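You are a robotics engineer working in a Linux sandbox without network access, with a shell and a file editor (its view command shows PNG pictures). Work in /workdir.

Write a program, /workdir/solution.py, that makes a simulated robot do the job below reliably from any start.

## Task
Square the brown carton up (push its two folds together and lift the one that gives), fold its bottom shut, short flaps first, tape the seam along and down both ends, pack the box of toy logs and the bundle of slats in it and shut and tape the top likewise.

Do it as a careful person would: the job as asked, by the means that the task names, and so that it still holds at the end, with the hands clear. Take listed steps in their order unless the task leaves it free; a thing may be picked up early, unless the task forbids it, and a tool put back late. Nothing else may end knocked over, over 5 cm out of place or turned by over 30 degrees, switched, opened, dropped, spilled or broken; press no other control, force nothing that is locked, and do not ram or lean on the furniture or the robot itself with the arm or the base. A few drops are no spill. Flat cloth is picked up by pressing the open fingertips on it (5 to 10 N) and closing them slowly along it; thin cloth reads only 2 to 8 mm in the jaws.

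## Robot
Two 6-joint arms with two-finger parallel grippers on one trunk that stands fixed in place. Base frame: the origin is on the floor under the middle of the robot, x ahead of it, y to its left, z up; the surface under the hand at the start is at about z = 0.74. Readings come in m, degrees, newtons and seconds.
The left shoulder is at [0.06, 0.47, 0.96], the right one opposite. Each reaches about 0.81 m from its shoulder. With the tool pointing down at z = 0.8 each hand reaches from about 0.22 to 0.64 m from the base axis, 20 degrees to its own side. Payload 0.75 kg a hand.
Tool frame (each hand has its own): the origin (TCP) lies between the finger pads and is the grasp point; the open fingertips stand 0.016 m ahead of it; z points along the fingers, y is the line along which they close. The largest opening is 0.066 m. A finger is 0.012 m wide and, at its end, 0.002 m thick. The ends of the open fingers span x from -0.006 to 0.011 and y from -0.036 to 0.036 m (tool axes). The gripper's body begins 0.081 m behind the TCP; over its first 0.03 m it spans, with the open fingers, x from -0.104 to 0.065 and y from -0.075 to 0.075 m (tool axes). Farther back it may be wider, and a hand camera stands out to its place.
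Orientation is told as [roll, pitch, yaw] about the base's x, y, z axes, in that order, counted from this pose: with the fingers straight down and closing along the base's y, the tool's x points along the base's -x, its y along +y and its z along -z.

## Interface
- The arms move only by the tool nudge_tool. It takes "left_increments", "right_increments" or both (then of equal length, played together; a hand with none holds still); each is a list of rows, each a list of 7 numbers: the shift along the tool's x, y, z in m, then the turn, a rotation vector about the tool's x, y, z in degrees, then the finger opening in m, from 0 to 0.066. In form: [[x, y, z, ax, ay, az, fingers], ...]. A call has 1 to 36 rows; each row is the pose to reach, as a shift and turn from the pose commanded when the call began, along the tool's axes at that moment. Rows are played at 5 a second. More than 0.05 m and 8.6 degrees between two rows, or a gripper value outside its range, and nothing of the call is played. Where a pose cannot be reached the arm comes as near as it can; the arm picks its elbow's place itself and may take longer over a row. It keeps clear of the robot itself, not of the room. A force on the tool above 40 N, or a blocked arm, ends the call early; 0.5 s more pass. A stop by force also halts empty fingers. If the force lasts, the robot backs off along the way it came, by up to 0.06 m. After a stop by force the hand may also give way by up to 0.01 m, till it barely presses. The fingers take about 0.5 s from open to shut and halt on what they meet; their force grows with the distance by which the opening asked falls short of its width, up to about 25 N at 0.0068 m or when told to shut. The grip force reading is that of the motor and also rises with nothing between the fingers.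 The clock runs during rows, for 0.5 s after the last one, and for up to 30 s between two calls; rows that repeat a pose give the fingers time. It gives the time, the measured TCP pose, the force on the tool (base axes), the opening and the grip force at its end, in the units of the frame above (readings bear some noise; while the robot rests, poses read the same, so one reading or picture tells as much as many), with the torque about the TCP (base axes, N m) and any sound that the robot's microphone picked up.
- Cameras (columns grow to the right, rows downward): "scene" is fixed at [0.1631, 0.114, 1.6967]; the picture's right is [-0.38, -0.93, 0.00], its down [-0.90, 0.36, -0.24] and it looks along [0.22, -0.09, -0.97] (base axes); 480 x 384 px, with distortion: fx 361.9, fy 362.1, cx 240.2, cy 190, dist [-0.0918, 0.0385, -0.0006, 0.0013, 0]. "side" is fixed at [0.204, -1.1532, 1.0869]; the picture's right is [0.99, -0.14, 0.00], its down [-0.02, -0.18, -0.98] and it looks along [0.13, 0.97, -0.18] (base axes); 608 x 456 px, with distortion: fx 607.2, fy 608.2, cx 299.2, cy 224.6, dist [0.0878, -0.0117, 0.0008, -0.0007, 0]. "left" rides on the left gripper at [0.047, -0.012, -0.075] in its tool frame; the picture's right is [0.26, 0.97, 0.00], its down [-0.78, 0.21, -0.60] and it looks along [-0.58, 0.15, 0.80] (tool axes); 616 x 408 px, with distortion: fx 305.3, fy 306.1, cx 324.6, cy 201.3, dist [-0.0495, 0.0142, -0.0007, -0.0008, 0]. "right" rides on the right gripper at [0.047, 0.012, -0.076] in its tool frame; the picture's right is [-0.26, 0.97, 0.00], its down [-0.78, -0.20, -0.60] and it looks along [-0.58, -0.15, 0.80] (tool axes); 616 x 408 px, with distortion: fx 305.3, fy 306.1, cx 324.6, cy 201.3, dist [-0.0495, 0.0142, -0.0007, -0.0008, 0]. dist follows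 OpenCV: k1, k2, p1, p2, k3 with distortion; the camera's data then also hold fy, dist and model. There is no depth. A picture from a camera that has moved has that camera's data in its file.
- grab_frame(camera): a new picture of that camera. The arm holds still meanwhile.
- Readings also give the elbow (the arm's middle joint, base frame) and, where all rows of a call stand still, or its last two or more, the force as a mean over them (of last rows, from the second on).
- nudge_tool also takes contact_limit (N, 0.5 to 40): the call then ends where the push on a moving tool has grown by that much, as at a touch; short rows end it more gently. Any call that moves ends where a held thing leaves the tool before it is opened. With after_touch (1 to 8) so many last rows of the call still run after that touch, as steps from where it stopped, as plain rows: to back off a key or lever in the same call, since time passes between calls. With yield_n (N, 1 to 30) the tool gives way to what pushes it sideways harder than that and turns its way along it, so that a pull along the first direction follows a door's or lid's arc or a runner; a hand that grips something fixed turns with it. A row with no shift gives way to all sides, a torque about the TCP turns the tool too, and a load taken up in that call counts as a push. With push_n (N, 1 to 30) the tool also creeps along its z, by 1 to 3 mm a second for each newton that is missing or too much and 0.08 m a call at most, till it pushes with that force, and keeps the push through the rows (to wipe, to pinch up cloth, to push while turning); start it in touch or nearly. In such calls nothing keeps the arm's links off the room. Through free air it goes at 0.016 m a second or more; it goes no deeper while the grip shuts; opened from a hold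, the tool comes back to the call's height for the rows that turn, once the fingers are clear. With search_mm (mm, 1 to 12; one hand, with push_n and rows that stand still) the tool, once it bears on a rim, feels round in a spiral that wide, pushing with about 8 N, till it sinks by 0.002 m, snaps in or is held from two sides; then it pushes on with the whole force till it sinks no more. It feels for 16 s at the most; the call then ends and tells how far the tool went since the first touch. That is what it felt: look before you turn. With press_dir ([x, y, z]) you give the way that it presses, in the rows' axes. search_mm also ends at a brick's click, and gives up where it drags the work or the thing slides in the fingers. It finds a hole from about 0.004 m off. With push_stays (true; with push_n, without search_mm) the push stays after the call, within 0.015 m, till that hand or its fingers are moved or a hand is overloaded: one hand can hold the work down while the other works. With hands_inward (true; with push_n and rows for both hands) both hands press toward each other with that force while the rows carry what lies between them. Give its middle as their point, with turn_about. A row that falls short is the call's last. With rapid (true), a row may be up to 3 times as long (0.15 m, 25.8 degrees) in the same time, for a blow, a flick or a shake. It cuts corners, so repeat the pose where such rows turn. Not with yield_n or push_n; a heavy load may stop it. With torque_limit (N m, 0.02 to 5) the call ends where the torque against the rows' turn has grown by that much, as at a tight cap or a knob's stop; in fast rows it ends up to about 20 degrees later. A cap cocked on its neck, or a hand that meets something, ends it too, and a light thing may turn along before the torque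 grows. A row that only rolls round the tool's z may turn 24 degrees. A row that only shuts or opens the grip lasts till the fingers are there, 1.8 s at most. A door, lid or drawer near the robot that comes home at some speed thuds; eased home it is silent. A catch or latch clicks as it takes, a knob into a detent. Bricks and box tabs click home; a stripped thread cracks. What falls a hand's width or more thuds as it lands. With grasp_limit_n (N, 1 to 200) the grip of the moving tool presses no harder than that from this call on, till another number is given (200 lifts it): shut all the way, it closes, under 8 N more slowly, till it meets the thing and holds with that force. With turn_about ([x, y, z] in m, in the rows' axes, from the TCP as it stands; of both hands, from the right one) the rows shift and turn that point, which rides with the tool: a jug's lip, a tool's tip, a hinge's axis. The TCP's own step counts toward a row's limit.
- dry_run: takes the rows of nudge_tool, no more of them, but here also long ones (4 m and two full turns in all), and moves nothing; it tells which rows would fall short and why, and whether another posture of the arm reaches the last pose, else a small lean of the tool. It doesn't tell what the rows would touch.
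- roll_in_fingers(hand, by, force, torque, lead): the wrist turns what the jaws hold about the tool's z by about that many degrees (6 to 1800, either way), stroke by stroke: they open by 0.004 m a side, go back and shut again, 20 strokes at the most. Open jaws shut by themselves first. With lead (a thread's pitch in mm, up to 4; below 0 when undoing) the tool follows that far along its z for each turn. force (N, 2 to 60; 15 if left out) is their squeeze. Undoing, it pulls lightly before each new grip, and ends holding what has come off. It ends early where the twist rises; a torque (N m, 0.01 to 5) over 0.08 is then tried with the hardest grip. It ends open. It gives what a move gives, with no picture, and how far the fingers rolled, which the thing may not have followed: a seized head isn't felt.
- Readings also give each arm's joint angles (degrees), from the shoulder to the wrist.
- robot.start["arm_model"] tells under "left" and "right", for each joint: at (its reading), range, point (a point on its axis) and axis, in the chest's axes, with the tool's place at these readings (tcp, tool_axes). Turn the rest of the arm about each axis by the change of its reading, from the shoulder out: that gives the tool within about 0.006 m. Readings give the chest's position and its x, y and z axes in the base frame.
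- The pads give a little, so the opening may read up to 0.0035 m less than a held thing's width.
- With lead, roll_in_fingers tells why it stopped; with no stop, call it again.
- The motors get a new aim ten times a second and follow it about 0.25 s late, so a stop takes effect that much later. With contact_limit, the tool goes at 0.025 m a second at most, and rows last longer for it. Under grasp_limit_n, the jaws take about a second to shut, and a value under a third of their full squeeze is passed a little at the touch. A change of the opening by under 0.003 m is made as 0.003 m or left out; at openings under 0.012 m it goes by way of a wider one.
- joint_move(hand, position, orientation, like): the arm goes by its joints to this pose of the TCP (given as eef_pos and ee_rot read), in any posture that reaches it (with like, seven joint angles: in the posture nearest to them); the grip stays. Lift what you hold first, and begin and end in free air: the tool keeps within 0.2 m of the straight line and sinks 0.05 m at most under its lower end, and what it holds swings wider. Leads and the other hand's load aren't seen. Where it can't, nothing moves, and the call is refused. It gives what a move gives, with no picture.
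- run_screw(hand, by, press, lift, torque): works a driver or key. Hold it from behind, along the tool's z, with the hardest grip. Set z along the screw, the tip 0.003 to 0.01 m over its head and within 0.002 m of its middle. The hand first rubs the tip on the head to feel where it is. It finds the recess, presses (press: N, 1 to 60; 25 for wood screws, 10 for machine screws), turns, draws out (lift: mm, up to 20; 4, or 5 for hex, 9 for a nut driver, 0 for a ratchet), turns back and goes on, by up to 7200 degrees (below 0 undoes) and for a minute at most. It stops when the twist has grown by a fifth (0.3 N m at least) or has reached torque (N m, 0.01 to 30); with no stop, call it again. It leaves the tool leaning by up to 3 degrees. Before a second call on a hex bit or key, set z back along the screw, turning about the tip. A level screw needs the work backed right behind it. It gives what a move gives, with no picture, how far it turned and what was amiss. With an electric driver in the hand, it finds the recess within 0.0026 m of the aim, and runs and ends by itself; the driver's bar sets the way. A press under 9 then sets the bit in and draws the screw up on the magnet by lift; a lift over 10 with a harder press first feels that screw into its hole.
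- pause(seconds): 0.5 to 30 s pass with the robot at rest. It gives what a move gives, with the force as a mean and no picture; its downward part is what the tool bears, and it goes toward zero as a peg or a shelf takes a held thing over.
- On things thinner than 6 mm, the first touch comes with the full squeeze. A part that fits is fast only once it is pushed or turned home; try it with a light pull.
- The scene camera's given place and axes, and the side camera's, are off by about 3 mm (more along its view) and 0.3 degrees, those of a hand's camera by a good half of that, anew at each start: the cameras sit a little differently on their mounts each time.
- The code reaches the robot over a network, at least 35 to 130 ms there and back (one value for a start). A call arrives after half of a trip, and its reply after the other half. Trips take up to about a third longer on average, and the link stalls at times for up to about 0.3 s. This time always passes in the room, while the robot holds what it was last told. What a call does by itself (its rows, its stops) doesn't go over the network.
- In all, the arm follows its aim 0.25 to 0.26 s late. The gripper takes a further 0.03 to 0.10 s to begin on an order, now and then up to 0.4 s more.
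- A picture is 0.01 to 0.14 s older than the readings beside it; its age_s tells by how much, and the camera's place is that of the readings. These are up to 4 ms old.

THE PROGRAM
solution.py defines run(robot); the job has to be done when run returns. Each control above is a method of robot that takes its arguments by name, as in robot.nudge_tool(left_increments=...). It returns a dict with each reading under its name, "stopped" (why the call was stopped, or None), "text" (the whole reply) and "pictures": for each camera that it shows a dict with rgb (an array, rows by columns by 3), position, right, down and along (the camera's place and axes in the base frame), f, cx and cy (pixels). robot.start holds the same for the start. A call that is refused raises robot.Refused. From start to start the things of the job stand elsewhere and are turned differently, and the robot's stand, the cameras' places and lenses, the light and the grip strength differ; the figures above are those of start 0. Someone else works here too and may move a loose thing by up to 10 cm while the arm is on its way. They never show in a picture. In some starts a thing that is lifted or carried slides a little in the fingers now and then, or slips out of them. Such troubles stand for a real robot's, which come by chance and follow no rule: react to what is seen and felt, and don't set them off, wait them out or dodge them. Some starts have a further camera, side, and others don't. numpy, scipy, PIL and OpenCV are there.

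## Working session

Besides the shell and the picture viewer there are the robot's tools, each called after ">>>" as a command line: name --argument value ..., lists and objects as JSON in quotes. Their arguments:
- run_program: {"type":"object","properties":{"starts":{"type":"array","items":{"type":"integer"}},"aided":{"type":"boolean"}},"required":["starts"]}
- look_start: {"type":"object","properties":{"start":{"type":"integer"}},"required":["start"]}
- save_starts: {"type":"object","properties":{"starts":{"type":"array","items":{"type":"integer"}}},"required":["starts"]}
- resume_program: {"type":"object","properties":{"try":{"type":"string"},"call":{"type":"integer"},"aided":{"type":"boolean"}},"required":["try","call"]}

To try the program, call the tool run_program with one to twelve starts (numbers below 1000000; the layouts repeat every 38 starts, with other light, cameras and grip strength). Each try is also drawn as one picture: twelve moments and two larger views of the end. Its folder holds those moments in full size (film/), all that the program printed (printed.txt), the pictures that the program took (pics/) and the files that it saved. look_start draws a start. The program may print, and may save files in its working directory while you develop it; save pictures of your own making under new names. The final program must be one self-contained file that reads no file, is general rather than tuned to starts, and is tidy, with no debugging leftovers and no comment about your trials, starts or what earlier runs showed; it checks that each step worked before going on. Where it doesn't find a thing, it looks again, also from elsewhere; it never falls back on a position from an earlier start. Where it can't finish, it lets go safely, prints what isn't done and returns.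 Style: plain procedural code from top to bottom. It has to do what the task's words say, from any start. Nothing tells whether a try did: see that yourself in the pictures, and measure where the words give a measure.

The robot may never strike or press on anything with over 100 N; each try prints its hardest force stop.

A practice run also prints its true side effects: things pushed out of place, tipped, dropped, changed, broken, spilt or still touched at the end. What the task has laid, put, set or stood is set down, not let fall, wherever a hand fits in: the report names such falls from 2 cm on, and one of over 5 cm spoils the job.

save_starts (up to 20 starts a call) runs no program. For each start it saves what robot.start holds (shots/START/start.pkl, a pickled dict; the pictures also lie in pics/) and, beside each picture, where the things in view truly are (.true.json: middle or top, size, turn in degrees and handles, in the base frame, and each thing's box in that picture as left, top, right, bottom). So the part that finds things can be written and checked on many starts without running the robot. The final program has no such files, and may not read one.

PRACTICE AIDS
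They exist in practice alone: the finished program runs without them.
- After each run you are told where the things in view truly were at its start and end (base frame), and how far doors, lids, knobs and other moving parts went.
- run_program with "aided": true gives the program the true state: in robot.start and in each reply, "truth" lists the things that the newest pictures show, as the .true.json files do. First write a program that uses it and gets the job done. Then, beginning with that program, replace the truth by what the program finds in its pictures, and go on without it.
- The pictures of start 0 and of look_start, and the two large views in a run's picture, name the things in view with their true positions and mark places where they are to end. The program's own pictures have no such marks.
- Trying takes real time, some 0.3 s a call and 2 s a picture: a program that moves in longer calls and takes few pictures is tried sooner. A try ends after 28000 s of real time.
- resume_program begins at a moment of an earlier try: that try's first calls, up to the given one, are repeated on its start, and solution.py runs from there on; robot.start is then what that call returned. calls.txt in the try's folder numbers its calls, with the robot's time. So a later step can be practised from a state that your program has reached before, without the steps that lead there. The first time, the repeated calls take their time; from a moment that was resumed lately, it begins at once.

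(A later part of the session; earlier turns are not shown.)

View /workdir/v/a.png

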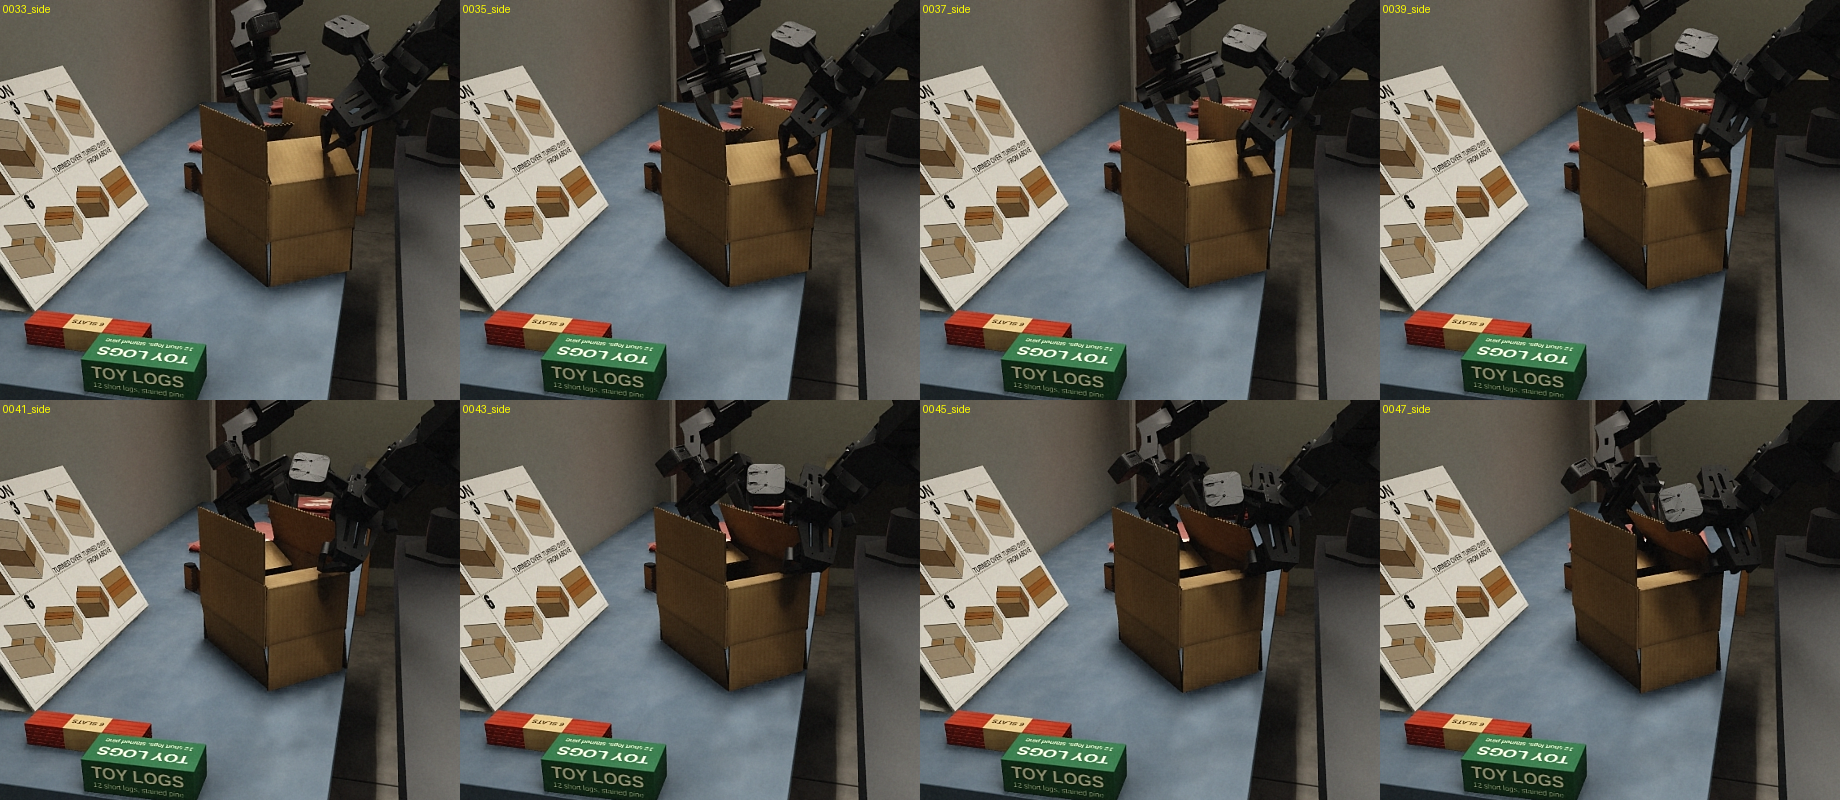

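```bash
cd /workdir && ls && wc -l src/*.py && cat src/core.py
```

```text
exp
pics
runs
shots
solution.py
src
start0
tools
v
  277 src/core.py
  252 src/core_old.py
  126 src/dev.py
  133 src/dev_old.py
  276 src/job.py
 1064 total
import numpy as np
import cv2
from scipy.spatial.transform import Rotation as Rot

HANDS = ("left", "right")
SIDE = {"left": -1, "right": 1}
X, Y, UP = np.eye(3)
TOOL_DOWN = np.diag([-1.0, 1.0, -1.0])
TOOL_IN_WRIST = np.array([[0.0, 0.0, 1.0], [0.0, 1.0, 0.0], [-1.0, 0.0, 0.0]])
UPPER_ARM, UPPER_BEND, FOREARM, HAND = 0.3059, 11.23, 0.3, 0.1997
JOINT_LOW = np.array([-175, -104, 13, -173, -103, -173])
JOINT_HIGH = np.array([175, 69, 176, 173, 124, 173])
OPEN = 0.066
SLACK = np.array([0.17, 0.3, 0.48, 0.15, 0.27, 0.2])
SAG = np.array([[0, 0, 0], [1.055, 0.754, 0.181], [0, 0.401, 0.035], [0, 0, 0.545], [0, 0, 0.29], [0, 0, 0]])
LOAD_SAG = np.array([0, 1.15, 0.5, 3.5, 2.3, 3.0])
S = {}


class Unfinished(Exception):
    pass


def unit(v):
    return np.asarray(v, float) / np.linalg.norm(v)


def turn(axis, degrees):
    return cv2.Rodrigues(unit(axis) * np.radians(degrees))[0]


def level(heading):
    return np.array([np.cos(np.radians(heading)), np.sin(np.radians(heading)), 0.0])


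def heading_of(v):
    return float(np.degrees(np.arctan2(v[1], v[0])))


def wrap(angle, period=360):
    return (angle + period / 2) % period - period / 2


def aim(heading, dip, roll=0.0):
    """Tool axes with the fingers pointing along heading, dip degrees below the horizon."""
    return turn(UP, heading) @ turn(Y, dip - 90) @ TOOL_DOWN @ turn(UP, roll)


def shoulder(h):
    return np.array([0.06, -0.47 * SIDE[h], 0.96])


def links(h, q):
    """The axes of the six joints, the directions of upper arm, forearm and hand, and the tool's axes."""
    s = SIDE[h]
    waist = turn(UP, s * q[0])
    fore = waist @ turn(Y, q[1] + q[2] - 90) @ turn(X, s * q[3])
    hand = fore @ turn(Y, q[4]) @ turn(X, s * q[5])
    joints = np.array([s * UP, waist[:, 1], waist[:, 1], s * fore[:, 0], fore[:, 1], s * hand[:, 0]])
    return joints, np.array([waist @ turn(Y, q[1] + UPPER_BEND) @ UP, fore[:, 0], hand[:, 0]]), hand @ TOOL_IN_WRIST


def forward(h, q):
    _, limbs, axes = links(h, q)
    return shoulder(h) + np.array([UPPER_ARM, FOREARM, HAND]) @ limbs, axes


def sag(h, q):
    """By how many degrees each joint gives under the weight of the arm and of what the hand carries."""
    joints, limbs, axes = links(h, q)
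    levers = SAG @ limbs
    if S["load"][h] is not None:
        from_wrist = HAND * limbs[2] + axes @ S["load"][h]
        from_elbow = from_wrist + FOREARM * limbs[1]
        from_shoulder = from_elbow + UPPER_ARM * limbs[0]
        levers += LOAD_SAG[:, None] * np.array([from_shoulder] * 2 + [from_elbow] + [from_wrist] * 3)
    return np.sum(joints * np.cross(UP, levers), axis=1)


def inverse(h, p, axes, near):
    """Joint angles for a tool pose, nearest to the given ones; None if the arm is too short."""
    s = SIDE[h]
    w = p - HAND * axes[:, 2] - shoulder(h)
    d = np.linalg.norm(w)
    if d >= UPPER_ARM + FOREARM:
        return None
    lift = np.degrees(np.arcsin(w[2] / d) + np.arccos((UPPER_ARM ** 2 + d * d - FOREARM ** 2) / (2 * UPPER_ARM * d)))
    bend = np.degrees(np.arccos((UPPER_ARM ** 2 + FOREARM ** 2 - d * d) / (2 * UPPER_ARM * FOREARM)))
    arm = [s * heading_of(w), 90 - lift - UPPER_BEND, 180 - bend + UPPER_BEND]
    m = (turn(UP, s * arm[0]) @ turn(Y, arm[1] + arm[2] - 90)).T @ axes @ TOOL_IN_WRIST.T
    a, b, c = np.degrees([np.arctan2(m[1, 0], -m[2, 0]), np.arccos(np.clip(m[0, 0], -1, 1)), np.arctan2(m[0, 1], m[0, 2])])
    ways = [np.array(arm + [s * a, b, s * c]), np.array(arm + [s * a + 180, -b, s * c + 180])]
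    return min((near + wrap(q - near) for q in ways), key=lambda q: np.abs(q - near).sum())


def note(reply):
    """Keeps a reply's readings, with the tool poses corrected by the joints' offsets."""
    for h in HANDS:
        if h + "_eef_pos" in reply:
            axes = Rot.from_euler("xyz", reply[h + "_ee_rot"], degrees=True).as_matrix() @ TOOL_DOWN
            S["read"][h] = (np.array(reply[h + "_eef_pos"]), axes)
            S["joints"][h] = np.delete(reply[h + "_joint angles"], 2)
            S["at"][h] = true_pose(h, S["read"][h], S["joints"][h], S["offset"][h])
            S["force"][h] = np.array(reply[h + "_ft_force"])
            S["moment"][h] = np.array(reply[h + "_moment"])
            S["width"][h] = reply[h + "_gripper_width"]
    return reply


def true_pose(h, read, joints, offset):
    (p0, r0), (p1, r1) = forward(h, joints), forward(h, joints + offset)
    return read[0] + p1 - p0, r1 @ r0.T @ read[1]


def begin(robot):
    S.update(robot=robot, read={}, at={}, joints={}, force={}, moment={}, width={},
             offset={h: np.zeros(6) for h in HANDS}, lead={h: np.zeros(6) for h in HANDS},
             grip={h: OPEN for h in HANDS}, load={h: None for h in HANDS})
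    note(robot.start)
    S["sent"] = dict(S["read"])
    S["goal"] = dict(S["joints"])
    S["cmd"] = dict(S["at"])


def set_offsets(h, offset):
    S["goal"][h] = S["goal"][h] + offset - S["offset"][h]
    S["offset"][h] = np.array(offset, float)
    S["cmd"][h] = forward(h, S["goal"][h])
    S["at"][h] = true_pose(h, S["read"][h], S["joints"][h], S["offset"][h])


def between(a, b, t):
    swing = Rot.from_matrix(a[1].T @ b[1]).as_rotvec()
    return (a[0] + (b[0] - a[0]) * t, a[1] @ Rot.from_rotvec(swing * t).as_matrix(),
            *(u + (v - u) * t for u, v in zip(a[2:], b[2:])))


def gap(a, b):
    return np.linalg.norm(b[0] - a[0]), np.degrees(Rot.from_matrix(a[1].T @ b[1]).magnitude())


def within(h, q):
    return q is not None and np.all(JOINT_LOW < q - S["offset"][h]) and np.all(q - S["offset"][h] < JOINT_HIGH)


def plan_rows(h, poses):
    """Turns true poses into rows of (joints, lead against the joints' friction, pose to send, opening)."""
    q, lead, rows = S["goal"][h], S["lead"][h], []
    for p, axes, grip in poses:
        new = inverse(h, p, axes, q)
        if not within(h, new):
            raise Unfinished(f"the {h} hand can't reach {np.round(p, 3)} {new}")
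        give = sag(h, new)
        slack = SLACK + np.eye(6)[1] * 0.6 * abs(give[1])
        lead = np.clip(lead + 8 * (new - q), -slack, slack)
        q = new
        rows.append((q, lead, forward(h, q - S["offset"][h] - give + lead), grip))
    return rows


def play(rows, **options):
    """Plays planned rows and keeps track of where the command lies afterwards."""
    for k in range(0, len(next(iter(rows.values()))), 36):
        part = {h: r[k:k + 36] for h, r in rows.items()}
        args = {}
        for h, r in part.items():
            p0, r0 = S["sent"][h]
            args[h + "_increments"] = [
                [*map(float, r0.T @ (p - p0)), *map(float, Rot.from_matrix(r0.T @ axes).as_rotvec(degrees=True)),
                 float(np.clip(grip, 0, OPEN))] for _, _, (p, axes), grip in r]
        reply = note(S["robot"].nudge_tool(**args, **options))
        short = any("out of reach" in key for key in reply)
        for h, r in part.items():
            if reply["stopped"] or short:
                S["goal"][h], S["lead"][h], S["sent"][h] = S["joints"][h] + S["offset"][h], np.zeros(6), S["read"][h]
            else:
                S["goal"][h], S["lead"][h], S["sent"][h], S["grip"][h] = r[-1]
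            S["cmd"][h] = forward(h, S["goal"][h])
        if reply["stopped"] or short:
            break
    return reply


def move(left=None, right=None, step=0.03, swing=7.0, **options):
    """Takes one or both hands along straight lines through (position, axes[, opening]) poses."""
    paths = {h: [p] if isinstance(p, tuple) else list(p) for h, p in zip(HANDS, (left, right)) if p is not None}
    last = {h: (*S["cmd"][h], S["grip"][h]) for h in paths}
    poses = {h: [] for h in paths}
    for k in range(max(map(len, paths.values()))):
        goal = {}
        for h, path in paths.items():
            w = (*path[min(k, len(path) - 1)], None)[:3]
            goal[h] = tuple(old if new is None else np.asarray(new, float) for old, new in zip(last[h], w))
        n = max(int(max(d / step, a / swing) - 1e-6) + 1 for d, a in (gap(last[h], goal[h]) for h in paths))
        for h in paths:
            poses[h] += [between(last[h], goal[h], (i + 1) / n) for i in range(n)]
        last = goal
    return play({h: plan_rows(h, poses[h]) for h in paths}, **options)


def settle(left=None, right=None, tolerance=0.002, tries=3):
    """Corrects the command until the readings show the hands at the given poses."""
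    goals = {h: g for h, g in zip(HANDS, (left, right)) if g is not None}
    for _ in range(tries):
        fix = {}
        for h, g in goals.items():
            d, a = gap(S["at"][h], g)
            if d > tolerance or a > 1.5:
                fix[h] = (S["cmd"][h][0] + 0.9 * (g[0] - S["at"][h][0]), g[1] @ S["at"][h][1].T @ S["cmd"][h][1])
        if not fix:
            break
        move(**fix)


def follow(h, q, poses):
    """The joint angles along a path begun in posture q, or None where it leaves the arm's range."""
    way, last = [q], poses[0]
    for pose in poses[1:]:
        d, a = gap(last, pose)
        n = int(max(d / 0.02, a / 6)) + 1
        for i in range(n):
            way.append(inverse(h, *between(last[:2], pose[:2], (i + 1) / n), way[-1]))
            if not within(h, way[-1]):
                return None
        last = pose
    return np.array(way)


def posture(h, poses):
    """The joint angles at the first pose from which the arm gets through the others best, or None."""
    q = inverse(h, *poses[0][:2], np.zeros(6))
    best = None
    if q is not None:
        for start in (q, wrap(q * [1, 1, 1, 1, -1, 1] + [0, 0, 0, 180, 0, 180])):
            way = follow(h, start, poses) if within(h, start) else None
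            if way is not None:
                room = min((way - JOINT_LOW)[:, 3:].min(), (JOINT_HIGH - way)[:, 3:].min(), 25)
                cost = np.abs(start - S["goal"][h]).max() - 8 * room
                if best is None or cost < best[0]:
                    best = (cost, start)


def jump(h, *poses):
    """Takes a hand by its joints to the first pose, in a posture that suits the ones to follow."""
    p, axes = poses[0][:2]
    q = posture(h, poses)
    if q is None:
        raise Unfinished(f"the {h} hand can't reach {np.round(p, 3)} and go on from there")
    sent = forward(h, q - S["offset"][h] - sag(h, q))
    note(S["robot"].joint_move(hand=h, position=sent[0].tolist(), like=np.insert(q, 2, 0).tolist(),
                               orientation=Rot.from_matrix(sent[1] @ TOOL_DOWN).as_euler("xyz", degrees=True).tolist()))
    S["sent"][h], S["cmd"][h], S["goal"][h], S["lead"][h] = sent, (p, axes), q, np.zeros(6)


def look(camera):
    return S["robot"].grab_frame(camera=camera)["pictures"][camera]




def at(point, axes, part, *opening):
    """The tool pose that brings a part of the hand, given in the tool's axes, to a point."""
    return (point - axes @ part, axes, *opening)


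def where(h, part):
    return S["at"][h][0] + S["at"][h][1] @ part


def shifted(pose, by):
    return (pose[0] + by, *pose[1:])


def both(path, **options):
    """Moves both hands along the path that a function gives for each."""
    return move(**{h: path(h) for h in HANDS}, **options)
```

```bash
cd /workdir && cat src/job.py && cat src/dev.py
```

```text
TABLE = 0.74
TIP_FRONT, TIP_END, TIP_BACK = (np.array([x, 0, 0.016]) for x in (-0.001, 0.0045, 0.008))
ROLLER = np.array([0.2325, -0.0345, 0])
GUN_MIDDLE = np.array([0.094, 0.018, 0])
GUN_GRIP = (np.array([0.036, 0, -0.011]), aim(0, 55, 180))
GUN_UPRIGHT = np.array([[0, 0, 1.0], [0, 1, 0], [-1, 0, 0]])
WORK_HEADING = 128
FLAP_DIP = 54


def spot(box, along, across=0, height=0):
    """A point given in mm to the left of, behind and above the reference point of a carton (point, heading)."""
    return box[0] + (level(box[1]) * along + level(box[1] - 90) * across + UP * height) / 1000


def inward(h, box):
    return box[1] + 90 - 90 * SIDE[h]


def from_end(h, box, along, across, height, opening=66, dip=FLAP_DIP, part=TIP_BACK):
    """A hand that comes from its own end of the carton, its fingertips that many mm from the middle."""
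    return at(spot(box, -SIDE[h] * along, across, height), aim(inward(h, box), dip), part, opening / 1000)


def raised(box, z):
    return np.array([box[0][0], box[0][1], z]), box[1]


def folding_pose(h, flat, wall, push, shift):
    """Where a hand holds its fold of the flat carton when the short walls have risen to the given angle."""
    sin, cos = np.sin(np.radians(wall)), np.cos(np.radians(wall))
    slide = np.interp(wall, [20, 75], [0, shift])
    if h == "left":
        dip = np.interp(wall, [10, 60, 90], [72, 64, 42])
        rise = np.interp(wall, [60, 90], [0, 26])
        return from_end(h, flat, 105 + 4 * sin - slide - push / 2 - rise * cos / sin, 0,
                        12 * np.cos(np.radians(dip)) + rise, 55, dip, TIP_FRONT)
    radius = np.interp(wall, [20, 60, 90], [140, 135, 125])
    return from_end(h, flat, 105 + 4 * sin + slide - push / 2 + radius * cos, 0, 4 + radius * sin, 55,
                    np.interp(wall, [20, 90], [75, 55]), TIP_FRONT)


def shearing_pose(tube, wall, radius):
    sin, cos = np.sin(np.radians(wall)), np.cos(np.radians(wall))
    return from_end("right", tube, 105 + radius * cos + 8 * sin, 0, 4 + radius * sin - 8 * cos, 55,
                    np.interp(wall, [90, 130], [58, 75]), TIP_FRONT)


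def square_up(flat):
    """Pushes the two folds together, lifts the right one and bends the creases over until they stay square."""
    shift = 45
    ready = {h: folding_pose(h, flat, 2, -30, shift) for h in HANDS}
    for h in HANDS:
        jump(h, shifted(ready[h], UP * 0.15), ready[h])
    both(lambda h: shifted(ready[h], UP * 0.02))
    both(lambda h: ready[h], step=0.005)
    for steps in ([(2, 0), (2, 20), (2, 30), (6, 30), (12, 30), (20, 25)], [(30, 15), (45, 8), (60, 4), (75, 0), (90, 0)]):
        both(lambda h: [folding_pose(h, flat, wall, push, shift) for wall, push in steps], step=0.005)
        watch("square")
    slid = (where("left", TIP_FRONT) - flat[0]) @ level(flat[1]) * 1000 - 109
    tube = (spot(flat, slid), flat[1])
    move(left=from_end("left", tube, 190, 0, 170, 66, 45), step=0.02)
    move(right=[shearing_pose(tube, wall, 131) for wall in (95, 105, 115, 125, 135, 138)], step=0.005)
    watch("over")
    move(right=[shearing_pose(tube, *w) for w in ((130, 134), (110, 134), (100, 138), (90, 141), (80, 145))], step=0.006)
    move(right=from_end("right", tube, 190, 0, 190, 66, 50), step=0.02)
    return tube


def clamp_pose(h, box, spin, dip, gap):
    """A hand with both fingertips on its end wall, spun about the carton's long axis."""
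    axes = turn(level(box[1]), spin) @ aim(inward(h, box), dip)
    return at(spot(box, -SIDE[h] * (109 + gap + 5.5 * abs(np.sin(np.radians(dip))))), axes, TIP_END, OPEN)


def carrying_path(h, start, goal, spins, dips, lift, swerve):
    """From the grip at the start up, round and down to the grip at the goal."""
    path = [clamp_pose(h, start, spins[0], dips[0], -12)]
    for t in np.linspace(0, 1, 13):
        box = (start[0] + (goal[0] - start[0]) * t, start[1] + (goal[1] - start[1]) * t + swerve * np.sin(np.pi * t))
        path.append(clamp_pose(h, raised(box, lift), np.interp(t, [0, 1], spins), np.interp(t, [0, 1], dips), -12))
    return path + [clamp_pose(h, goal, spins[1], dips[1], -12)]


def carry(start, goal, spins, dips, lift, swerve):
    """Clamps the carton between its end walls, turns it about its long axis and sets it down."""
    ready = {h: clamp_pose(h, start, spins[h][0], dips[h][0], 25) for h in HANDS}
    path = {h: carrying_path(h, start, goal, spins[h], dips[h], lift, swerve) for h in HANDS}
    for h in HANDS:
        jump(h, shifted(ready[h], UP * 0.16), ready[h], *path[h])
    both(lambda h: ready[h], step=0.02)
    both(lambda h: path[h][0], step=0.005)
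    watch("clamped")
    both(lambda h: path[h][1:8], step=0.012, swing=5)
    watch("half")
    both(lambda h: path[h][8:-1], step=0.012, swing=5)
    watch("turned")
    both(lambda h: path[h][-1], step=0.006)
    both(lambda h: clamp_pose(h, goal, spins[h][1], dips[h][1], 25), step=0.008)
    both(lambda h: shifted(clamp_pose(h, goal, spins[h][1], dips[h][1], 40), UP * 0.2), step=0.025)


def stand_up(tube, place):
    carry(raised(tube, TABLE + 0.089), (spot(place, 0, 15, 114), place[1]), {"left": (-45, 45), "right": (30, 120)},
          {"left": (32, 15), "right": (32, -38)}, TABLE + 0.18, -5)


def turn_over(box, place):
    carry(raised(box, TABLE + 0.091), raised(place, TABLE + 0.069), {"left": (-12, 168), "right": (0, 180)},
          {"left": (25, -40), "right": (25, -45)}, TABLE + 0.15, -20)


def rolled_pose(h, lid, finger, along, across, height, roll, opening):
    """Rolled towards the near flap, with the inner (-1) or outer (1) fingertip that many mm before the seam."""
    axes = aim(inward(h, lid), FLAP_DIP)
    near = np.sign(axes[:, 1] @ level(lid[1] + 90))
    part = np.array([0.008 if finger < 0 else 0.002, near * finger * opening / 2000, 0.016])
    return at(spot(lid, -SIDE[h] * along, -across, height), axes @ turn(UP, near * roll), part, opening / 1000)


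def fold_flaps(lid):
    """Folds in the short flaps, then the near and the far long one; the left hand ends up holding them shut."""
    def rolled(*rows):
        return lambda h: [rolled_pose(h, lid, *row) for row in rows]
    over = rolled(*[(-1, 89, 32, -24, *w) for w in ((15, 66), (30, 66), (45, 66), (62, 66), (70, 64), (78, 60), (84, 56), (90, 50))])
    for h in HANDS:
        jump(h, from_end(h, lid, 170, -65, 110), rolled_pose(h, lid, -1, 150, 32, 50, 0, 66), *over(h))
    both(rolled((-1, 140, 36, 50, 0, 66)), step=0.02)
    both(rolled((-1, 107, 38, 50, 0, 66), (-1, 87, 38, 42, 0, 66), (-1, 77, 34, 24, 0, 66), (-1, 79, 32, 5, 0, 66),
                (-1, 89, 32, -24, 0, 66)), step=0.006)
    watch("short")
    both(over, step=0.003, swing=3)
    watch("near")
    both(rolled((1, 56, 26, 18, 90, 40), (1, 56, 26, 18, 75, 40), (1, 56, 26, 18, 60, 42), (1, 56, 28, 12, 45, 46),
                (1, 56, 28, 12, 30, 52), (1, 56, 28, 12, 15, 58), (1, 50, 32, 2, 5, 60), (1, 42, 34, -8, 0, 60)), step=0.004, swing=4)
    watch("held")
    lifted = from_end("right", lid, 30, -36, 25, 0, 42)
    move(right=[from_end("right", lid, 42, -4, 25, 60), lifted, lifted], step=0.012)
    pin = from_end("right", lid, 30, -36, -18, 0, 42)
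    move(right=pin, step=0.006)
    across, bias = level(lid[1] - 90), {h: np.zeros(3) for h in HANDS}

    def steer(**goals):
        move(**{h: shifted(goal, bias[h]) for h, goal in goals.items()}, step=0.005)
        for h, goal in goals.items():
            bias[h] += 0.8 * across * (across @ (goal[0] - S["at"][h][0]))
    steer(right=pin)
    move(left=[from_end("left", lid, *w) for w in ((45, -4, 30), (50, -4, 70), (50, 0, 100), (40, 80, 100), (15, 80, 55))], step=0.014)
    watch("behind")
    for angle, radius, along in ((-15, 60, 15), (0, 60, 15), (8, 60, 15), (16, 60, 15), (25, 60, 15), (35, 59, 15),
                                 (47, 57, 22), (60, 52, 35), (75, 45, 45)):
        sin, cos = np.sin(np.radians(angle)), np.cos(np.radians(angle))
        steer(left=from_end("left", lid, along, 39 - radius * sin + 2 * cos, radius * cos - 8 * max(sin, 0)), right=pin)
    for h in HANDS:
        bias[h] *= 0.3
    steer(left=from_end("left", lid, 58, 0, -24), right=pin)
    move(right=[from_end("right", lid, 35, -36, 30, 0, 42), from_end("right", lid, 170, -30, 130, 66)], step=0.016)
    watch("shut")


def gun_pose(lid, along, height, lean, across=0):
    """The tool pose for the gun's roller at that place over the seam, its handle leaning ahead by lean degrees."""
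    grip, axes = S["gun"]
    gun = turn(UP, lid[1] + 90) @ turn(X, lean) @ GUN_UPRIGHT
    return spot(lid, along, across, height) + gun @ (grip - ROLLER), gun @ axes


def handle_pose(gun, grip):
    return gun[0] + turn(UP, gun[1]) @ grip[0], turn(UP, gun[1]) @ grip[1]


def take_gun(gun):
    hold = handle_pose(gun, GUN_GRIP)
    move(right=(np.array([0.40, -0.42, 1.02]), None, OPEN))
    jump("right", shifted(hold, UP * 0.2), hold)
    move(right=[shifted(hold, UP * 0.08), hold], step=0.014)
    move(right=[(*hold, 0.0)] * 4)
    S["gun"] = GUN_GRIP
    S["load"]["right"] = GUN_GRIP[1].T @ (GUN_MIDDLE - GUN_GRIP[0])
    move(right=shifted(hold, UP * 0.10), step=0.012)
    move(right=shifted(hold, UP * 0.30), step=0.025)


def lay_gun_down(gun):
    hold = handle_pose(gun, S["gun"])
    jump("right", shifted(hold, UP * 0.25), hold)
    move(right=[shifted(hold, UP * 0.05)], step=0.02)
    move(right=shifted(hold, UP * 0.002), step=0.005)
    S["load"]["right"] = None
    move(right=[(*hold, OPEN)] * 3 + [shifted(hold, UP * 0.2)], step=0.02)


def side_hold(lid, height):
    return at(spot(lid, 35, 56, height), aim(lid[1] + 132, 50), TIP_BACK, 0.0)


def tape_seam(lid):
    """Rolls tape up the right end, along the seam and down the left end, and cuts it there."""
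    def roll(*rows, **options):
        move(right=[gun_pose(lid, *row) for row in rows], **{"step": 0.005, "swing": 3, **options})
        watch("roll", lid)
    jump("right", *[gun_pose(lid, *w) for w in ((-175, 60, -25), (-145, -50, -48), (-110, 10, -25), (100, 0, -10), (120, -50, 50))])
    S["gun"] = gun_in_hand()
    roll((-160, 10, -40), (-145, -50, -48), step=0.015, swing=4)
    S["gun"] = gun_in_hand()
    roll((-108, -50, -48))
    roll((-108, -15, -48))
    roll((-108, 5, -45), (-108, 17, -35))
    roll((-102, 4, -20), (-85, -2, -10))
    roll((-5, -2, -10))
    move(left=[from_end("left", lid, 60, 0, 30), from_end("left", lid, 80, 30, 40, 0), side_hold(lid, 40)], step=0.012, swing=5)
    move(left=side_hold(lid, -20), step=0.006)
    roll((90, -2, -10))
    roll((106, 2, 3), (120, 0, 12))
    roll((124, -6, 20), (122, -8, 50))
    roll((109, -10, 50))
    roll((109, -52, 50))
    roll((109, -52, 35))
    roll((111, -52, 22))
    roll((135, -45, 22), (140, 50, 15), step=0.01)
    move(right=[gun_pose(lid, 60, 80, 0), gun_pose(lid, -170, 90, -20)], step=0.025)
    move(left=[side_hold(lid, 40), from_end("left", lid, 170, 0, 120, 66, 50)], step=0.02)


def splay_flaps(lid):
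    """Bends the two long flaps outwards, so that a hand fits between them."""
    def pose(h, angle, radius=56):
        sin, cos = np.sin(np.radians(angle)), np.cos(np.radians(angle))
        return from_end(h, lid, 0, -SIDE[h] * (72 + radius * sin - 5 * cos), radius * cos + 4 * sin, 0, 56, TIP_END)
    for h in HANDS:
        jump(h, from_end(h, lid, 150, -SIDE[h] * 50, 150, 0, 56), pose(h, -20, 110), pose(h, 60))
    both(lambda h: [from_end(h, lid, 0, -SIDE[h] * 50, z, 0, 56, TIP_END) for z in (110, 54)], step=0.015)
    both(lambda h: [pose(h, angle) for angle in (0, 15, 30, 45, 60)], step=0.005)
    watch("splay")
    both(lambda h: [pose(h, angle) for angle in (45, 30, 15, 0)], step=0.01)
    both(lambda h: [from_end(h, lid, along, -SIDE[h] * 60, z, 0, 56, TIP_END) for along, z in ((0, 110), (190, 160))], step=0.02)


def pack(name, box, floor):
    """Takes one of the goods from the table and sets it down in the middle of the carton."""
    (point, heading), (_, width, height) = find_goods(name), GOODS[name]
    top = np.array([point[0], point[1], TABLE + height])
    way_in = [from_end("left", raised(box, TABLE), along, 0, z, 0, dip, TIP_END) for along, z, dip in
              ((110, 250, 55), (8, 225, 56), (8, 150, 65), (8, 105, 73), (8, (floor - TABLE + height) * 1000 - 17, 75))]
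    holds = [at(top - UP * 0.017 - level(heading + flip) * 0.008, aim(heading + flip, 75), TIP_END) for flip in (0, 180)]
    holds = [hold for hold in holds if posture("left", [shifted(hold, UP * 0.08), hold]) is not None]
    hold = min(holds, key=lambda hold: gap(hold, way_in[-1])[1])
    lifted = (hold[0] + UP * 0.12 - 0.05 * unit(hold[0] - shoulder("left")), hold[1])
    move(left=(S["cmd"]["left"][0], None, OPEN))
    jump("left", lifted, hold, lifted, *way_in)
    move(left=shifted(hold, UP * 0.05), step=0.02)
    move(left=hold, step=0.008)
    move(left=[(*hold, 0.0)] * 4)
    move(left=[shifted(hold, UP * 0.05), lifted, *way_in[:2]], step=0.02, swing=6)
    watch("over box")
    move(left=way_in[2:4], step=0.012, swing=3)
    watch("entering")
    move(left=shifted(way_in[-1], -UP * 0.003), step=0.006)
    watch("in box")
    loose = min(width + 0.016, OPEN)
    move(left=[(*way_in[-1][:2], loose)] * 3 + [(*pose[:2], loose) for pose in way_in[-2::-1]], step=0.016, swing=4)
    watch("packed")


GOODS = {"box of toy logs": (0.125, 0.052, 0.042), "bundle of slats": (0.15, 0.032, 0.03)}


def close_side(box, top):
    lid = raised(box, top)
    fold_flaps(lid)
    gun = find_gun()
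    take_gun(gun)
    tape_seam(raised(find_carton("shut", box), top + 0.002))
    lay_gun_down(gun)
import json as _js, pickle as _pk, base64 as _b64, copy as _copy, traceback as _tb
np.set_printoptions(precision=4, suppress=True, linewidth=200)
_LOG = []
_OUT = open('log.txt', 'w')
def print(*a, end='\n'):
    _OUT.write(' '.join(map(str, a)) + end); _OUT.flush()
TRUTH = {}
def mm(v): return np.round(np.asarray(v) * 1000).astype(int)
class _Proxy:
    def __init__(s, robot, n0):
        s._r = robot; s._n = n0; s.start = robot.start; s.Refused = robot.Refused; s._pend = None
        s._truth(robot.start)
    def _truth(s, r):
        if 'truth' in r:
            TRUTH['_new'] = [t['name'] for t in r['truth']]
            for t in r['truth']: TRUTH[t['name']] = t
    def _snap(s):
        if _LOG: _LOG[-1]['S'] = _copy.deepcopy({k: v for k, v in S.items() if k != 'robot' and not k.startswith('_')})
    def _flush(s):
        if s._pend is None: return
        n, name, kw, r = s._pend; s._pend = None
        o = f"#{n} t{r['time_s']:.0f}"
        for h in HANDS:
            if h + '_increments' in kw or kw.get('hand') == h or name == 'pause':
                p = S['at'][h][0]
                o += f" | {h[0]} {mm(p)} e{mm(p-S['cmd'][h][0])} a{gap(S['at'][h],S['cmd'][h])[1]:.1f} F{np.round(r[h+'_ft_force']).astype(int)} w{r[h+'_gripper_width']*1000:.1f}"
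        known = ('time_s', 'left_', 'right_', 'chest', 'left joints', 'right joints', 'stops so far')
        ex = [l for l in r['text'].split('\n') if not l.startswith(known)]
        print(o.replace('  ', ' ').replace('[ ', '['), *ex)
    def __getattr__(s, name):
        def f(**kw):
            s._snap(); s._flush()
            s._n += 1
            r = getattr(s._r, name)(**kw)
            s._truth(r)
            for c, pc in r.get('pictures', {}).items():
                cv2.imwrite(f'p{s._n:04d}_{c}.png', pc['rgb'][..., ::-1])
                _js.dump({k: (np.asarray(v).tolist()) for k, v in pc.items() if k != 'rgb'}, open(f'p{s._n:04d}_{c}.json', 'w'))
            _LOG.append(dict(n=s._n, name=name, kw=kw, reply={k: v for k, v in r.items() if k not in ('pictures',)}))
            if 'time_s' in r: s._pend = (s._n, name, kw, r)
            return r
        return f
def say(*a):
    S['robot']._flush(); print(*a)
def tr(tag=''):
    o = tag + ' '
    sh = {'front': 'F', 'back': 'B', 'left': 'L', 'right': 'R', 'bottom': 'b', 'top': 't', 'wall': 'w', 'flap': ''}
    for n in sorted(TRUTH.get('_new', []), key=lambda n: n.split()[-2:][::-1] + n.split()[2:3]):
        t = TRUTH[n]
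        if 'now' in t and n.startswith('brown'): o += ''.join(sh[w] for w in n.split()[2:]) + f"={t[chr(110)+chr(111)+chr(119)]:g} "
    for n in ('brown carton', 'red tape gun'):
        if n in TRUTH.get('_new', []):
            t = TRUTH[n]; o += f"| {n[-6:]} {t['centre']} y{t['yaw']} t{t['tilt']} "
    say(o)
def snap(*cams):
    for c in cams or ('side',):
        look(c)
    tr(f"  pic {S['robot']._n}")
def run(robot):
    px = _Proxy(robot, _RESUME[0] if _RESUME else 0)
    try:
        if _RESUME:
            S.update(_pk.loads(_b64.b64decode(_RESUME[1]))); S['robot'] = px
        else:
            begin(px)
        start(); experiment()
    except Exception:
        px._flush(); print(_tb.format_exc())
    finally:
        px._snap(); px._flush()
        _pk.dump(_LOG, open('log.pkl', 'wb'))
OFFS = {2: ([0.08,0.19,-0.11,0.01,-0.07,2.12], [1.21,0.06,0.32,-4.25,-0.16,-0.96]),
        4: ([-1.57,-0.16,0.01,4.88,-0.73,-1.43], [-0.9,0.17,-0.2,1.37,0.14,2.24]),
        23: ([-0.01,-0.15,0.35,1.36,-0.97,1.38], [0.68,0.05,0.16,-3.13,1.49,-1.79])}
def known(s):
    for h, o in zip(HANDS, OFFS[s]): set_offsets(h, np.array(o))
CAM={'left':(np.array([0.047,-0.012,-0.075]),unit([-0.58,0.15,0.80])),'right':(np.array([0.047,0.012,-0.076]),unit([-0.58,-0.15,0.80]))}
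def view(h,target,R,dist,*g):
    o,a=CAM[h]; return (np.array(target)-R@(o+a*dist),R,*g)
def ang(tag=''):
    o=''
    for n in sorted(TRUTH['_new'],key=lambda n:n.split()[-2:][::-1]):
        if n.endswith('flap') or n.endswith('left wall'): o+=' '+''.join(w[0] for w in n.split()[2:4])+'=%.0f'%TRUTH[n]['now']
    return o
def watch(tag,lid=None):
    if not WATCH: return
    look(WATCH); 
    if lid is None: tr(f"  pic {S['robot']._n} {tag}")
    else:
        t=TRUTH['red tape gun']; hp=np.array(t['handles'][0]); R=S['at']['right'][1]@S['gun'][1].T
        d=R.T@(np.array(t['centre'])-hp); pry=heading_of(d)-10.8; piv=np.degrees(np.arctan2(d[2],d[0]))
        G=R@turn(UP,pry)@turn(Y,-piv); c,yaw=lid; f=lambda p:mm([(p-c)@level(yaw),(p-c)@level(yaw-90),(p-c)[2]])
        lean=np.degrees(np.arctan2(-G[:,0]@level(yaw),-G[2,0]))
        tr(f"  pic {S['robot']._n} roller {f(hp+G@ROLLER)} read {f(S['at']['right'][0]+R@(ROLLER-S['gun'][0]))} lean {lean:.0f} pry {pry:.0f} piv {piv:.0f}")
WATCH='scene'
def tr(tag=''):
    if not TRUTH: return
    o=tag+ang()
    for k,v in ((' lt=-0',''),(' rt=-0',''),(' lt=0',''),(' rt=0',''),(' ft=0',''),(' bt=0',''),(' ft=-0',''),(' bt=-0',''),(' lb=90',''),(' rb=90',''),(' fb=90',''),(' bb=90','')): o=o.replace(k,v)
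    c=carton()
    if c: o+=f" | C{mm(c[0])} y{c[1]:.0f}"
    say(o)
def carton():
    N=TRUTH.get('_new',[]); g=lambda n,k='centre':np.array(TRUTH[n][k],float)
    if 'brown carton' in N and 'brown carton back wall' in N:
        c=(g('brown carton')+g('brown carton back wall'))/2
        ax=[g(n,'axis') for n in N if n.endswith('flap') and ('front' in n or 'back' in n)]
        if ax: return c,heading_of(ax[0])%180
    if 'brown carton left wall' in N and 'brown carton right wall' in N:
        a,b=g('brown carton left wall'),g('brown carton right wall'); return (a+b)/2,heading_of(a-b)%180
def find_carton(state,box):
    look('scene'); tr('  find '+state); c=carton()
    return (np.array([c[0][0],c[0][1],TABLE]),c[1]) if c else box
def find_flat():
    look('scene'); t=TRUTH['brown carton']; return np.array([*t['centre'][:2],TABLE]),t['yaw']+180
def find_goods(name):
    look('scene'); t=TRUTH[name]; return np.array(t['centre']),t['yaw']
def find_gun():
    look('scene'); t=TRUTH['red tape gun']; return np.array(t['handles'][0]),t['yaw']
def gun_in_hand():
    look('scene'); t=TRUTH['red tape gun']; p,Rt=S['at']['right']; R=Rt@S['gun'][1].T; hp=np.array(t['handles'][0])
    d=R.T@(np.array(t['centre'])-hp); pry=heading_of(d)-10.8; piv=np.degrees(np.arctan2(d[2],d[0]))
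    if 'red tape gun' not in TRUTH['_new'] or abs(pry)>30: say('  gun unseen'); return S['gun']
    G=R@turn(UP,pry)@turn(Y,-piv); say('  gun pry %.1f piv %.1f'%(pry,piv),mm(G.T@(p-hp))); return G.T@(p-hp),G.T@Rt
def start():
    S.setdefault('load',{h:None for h in HANDS})
```

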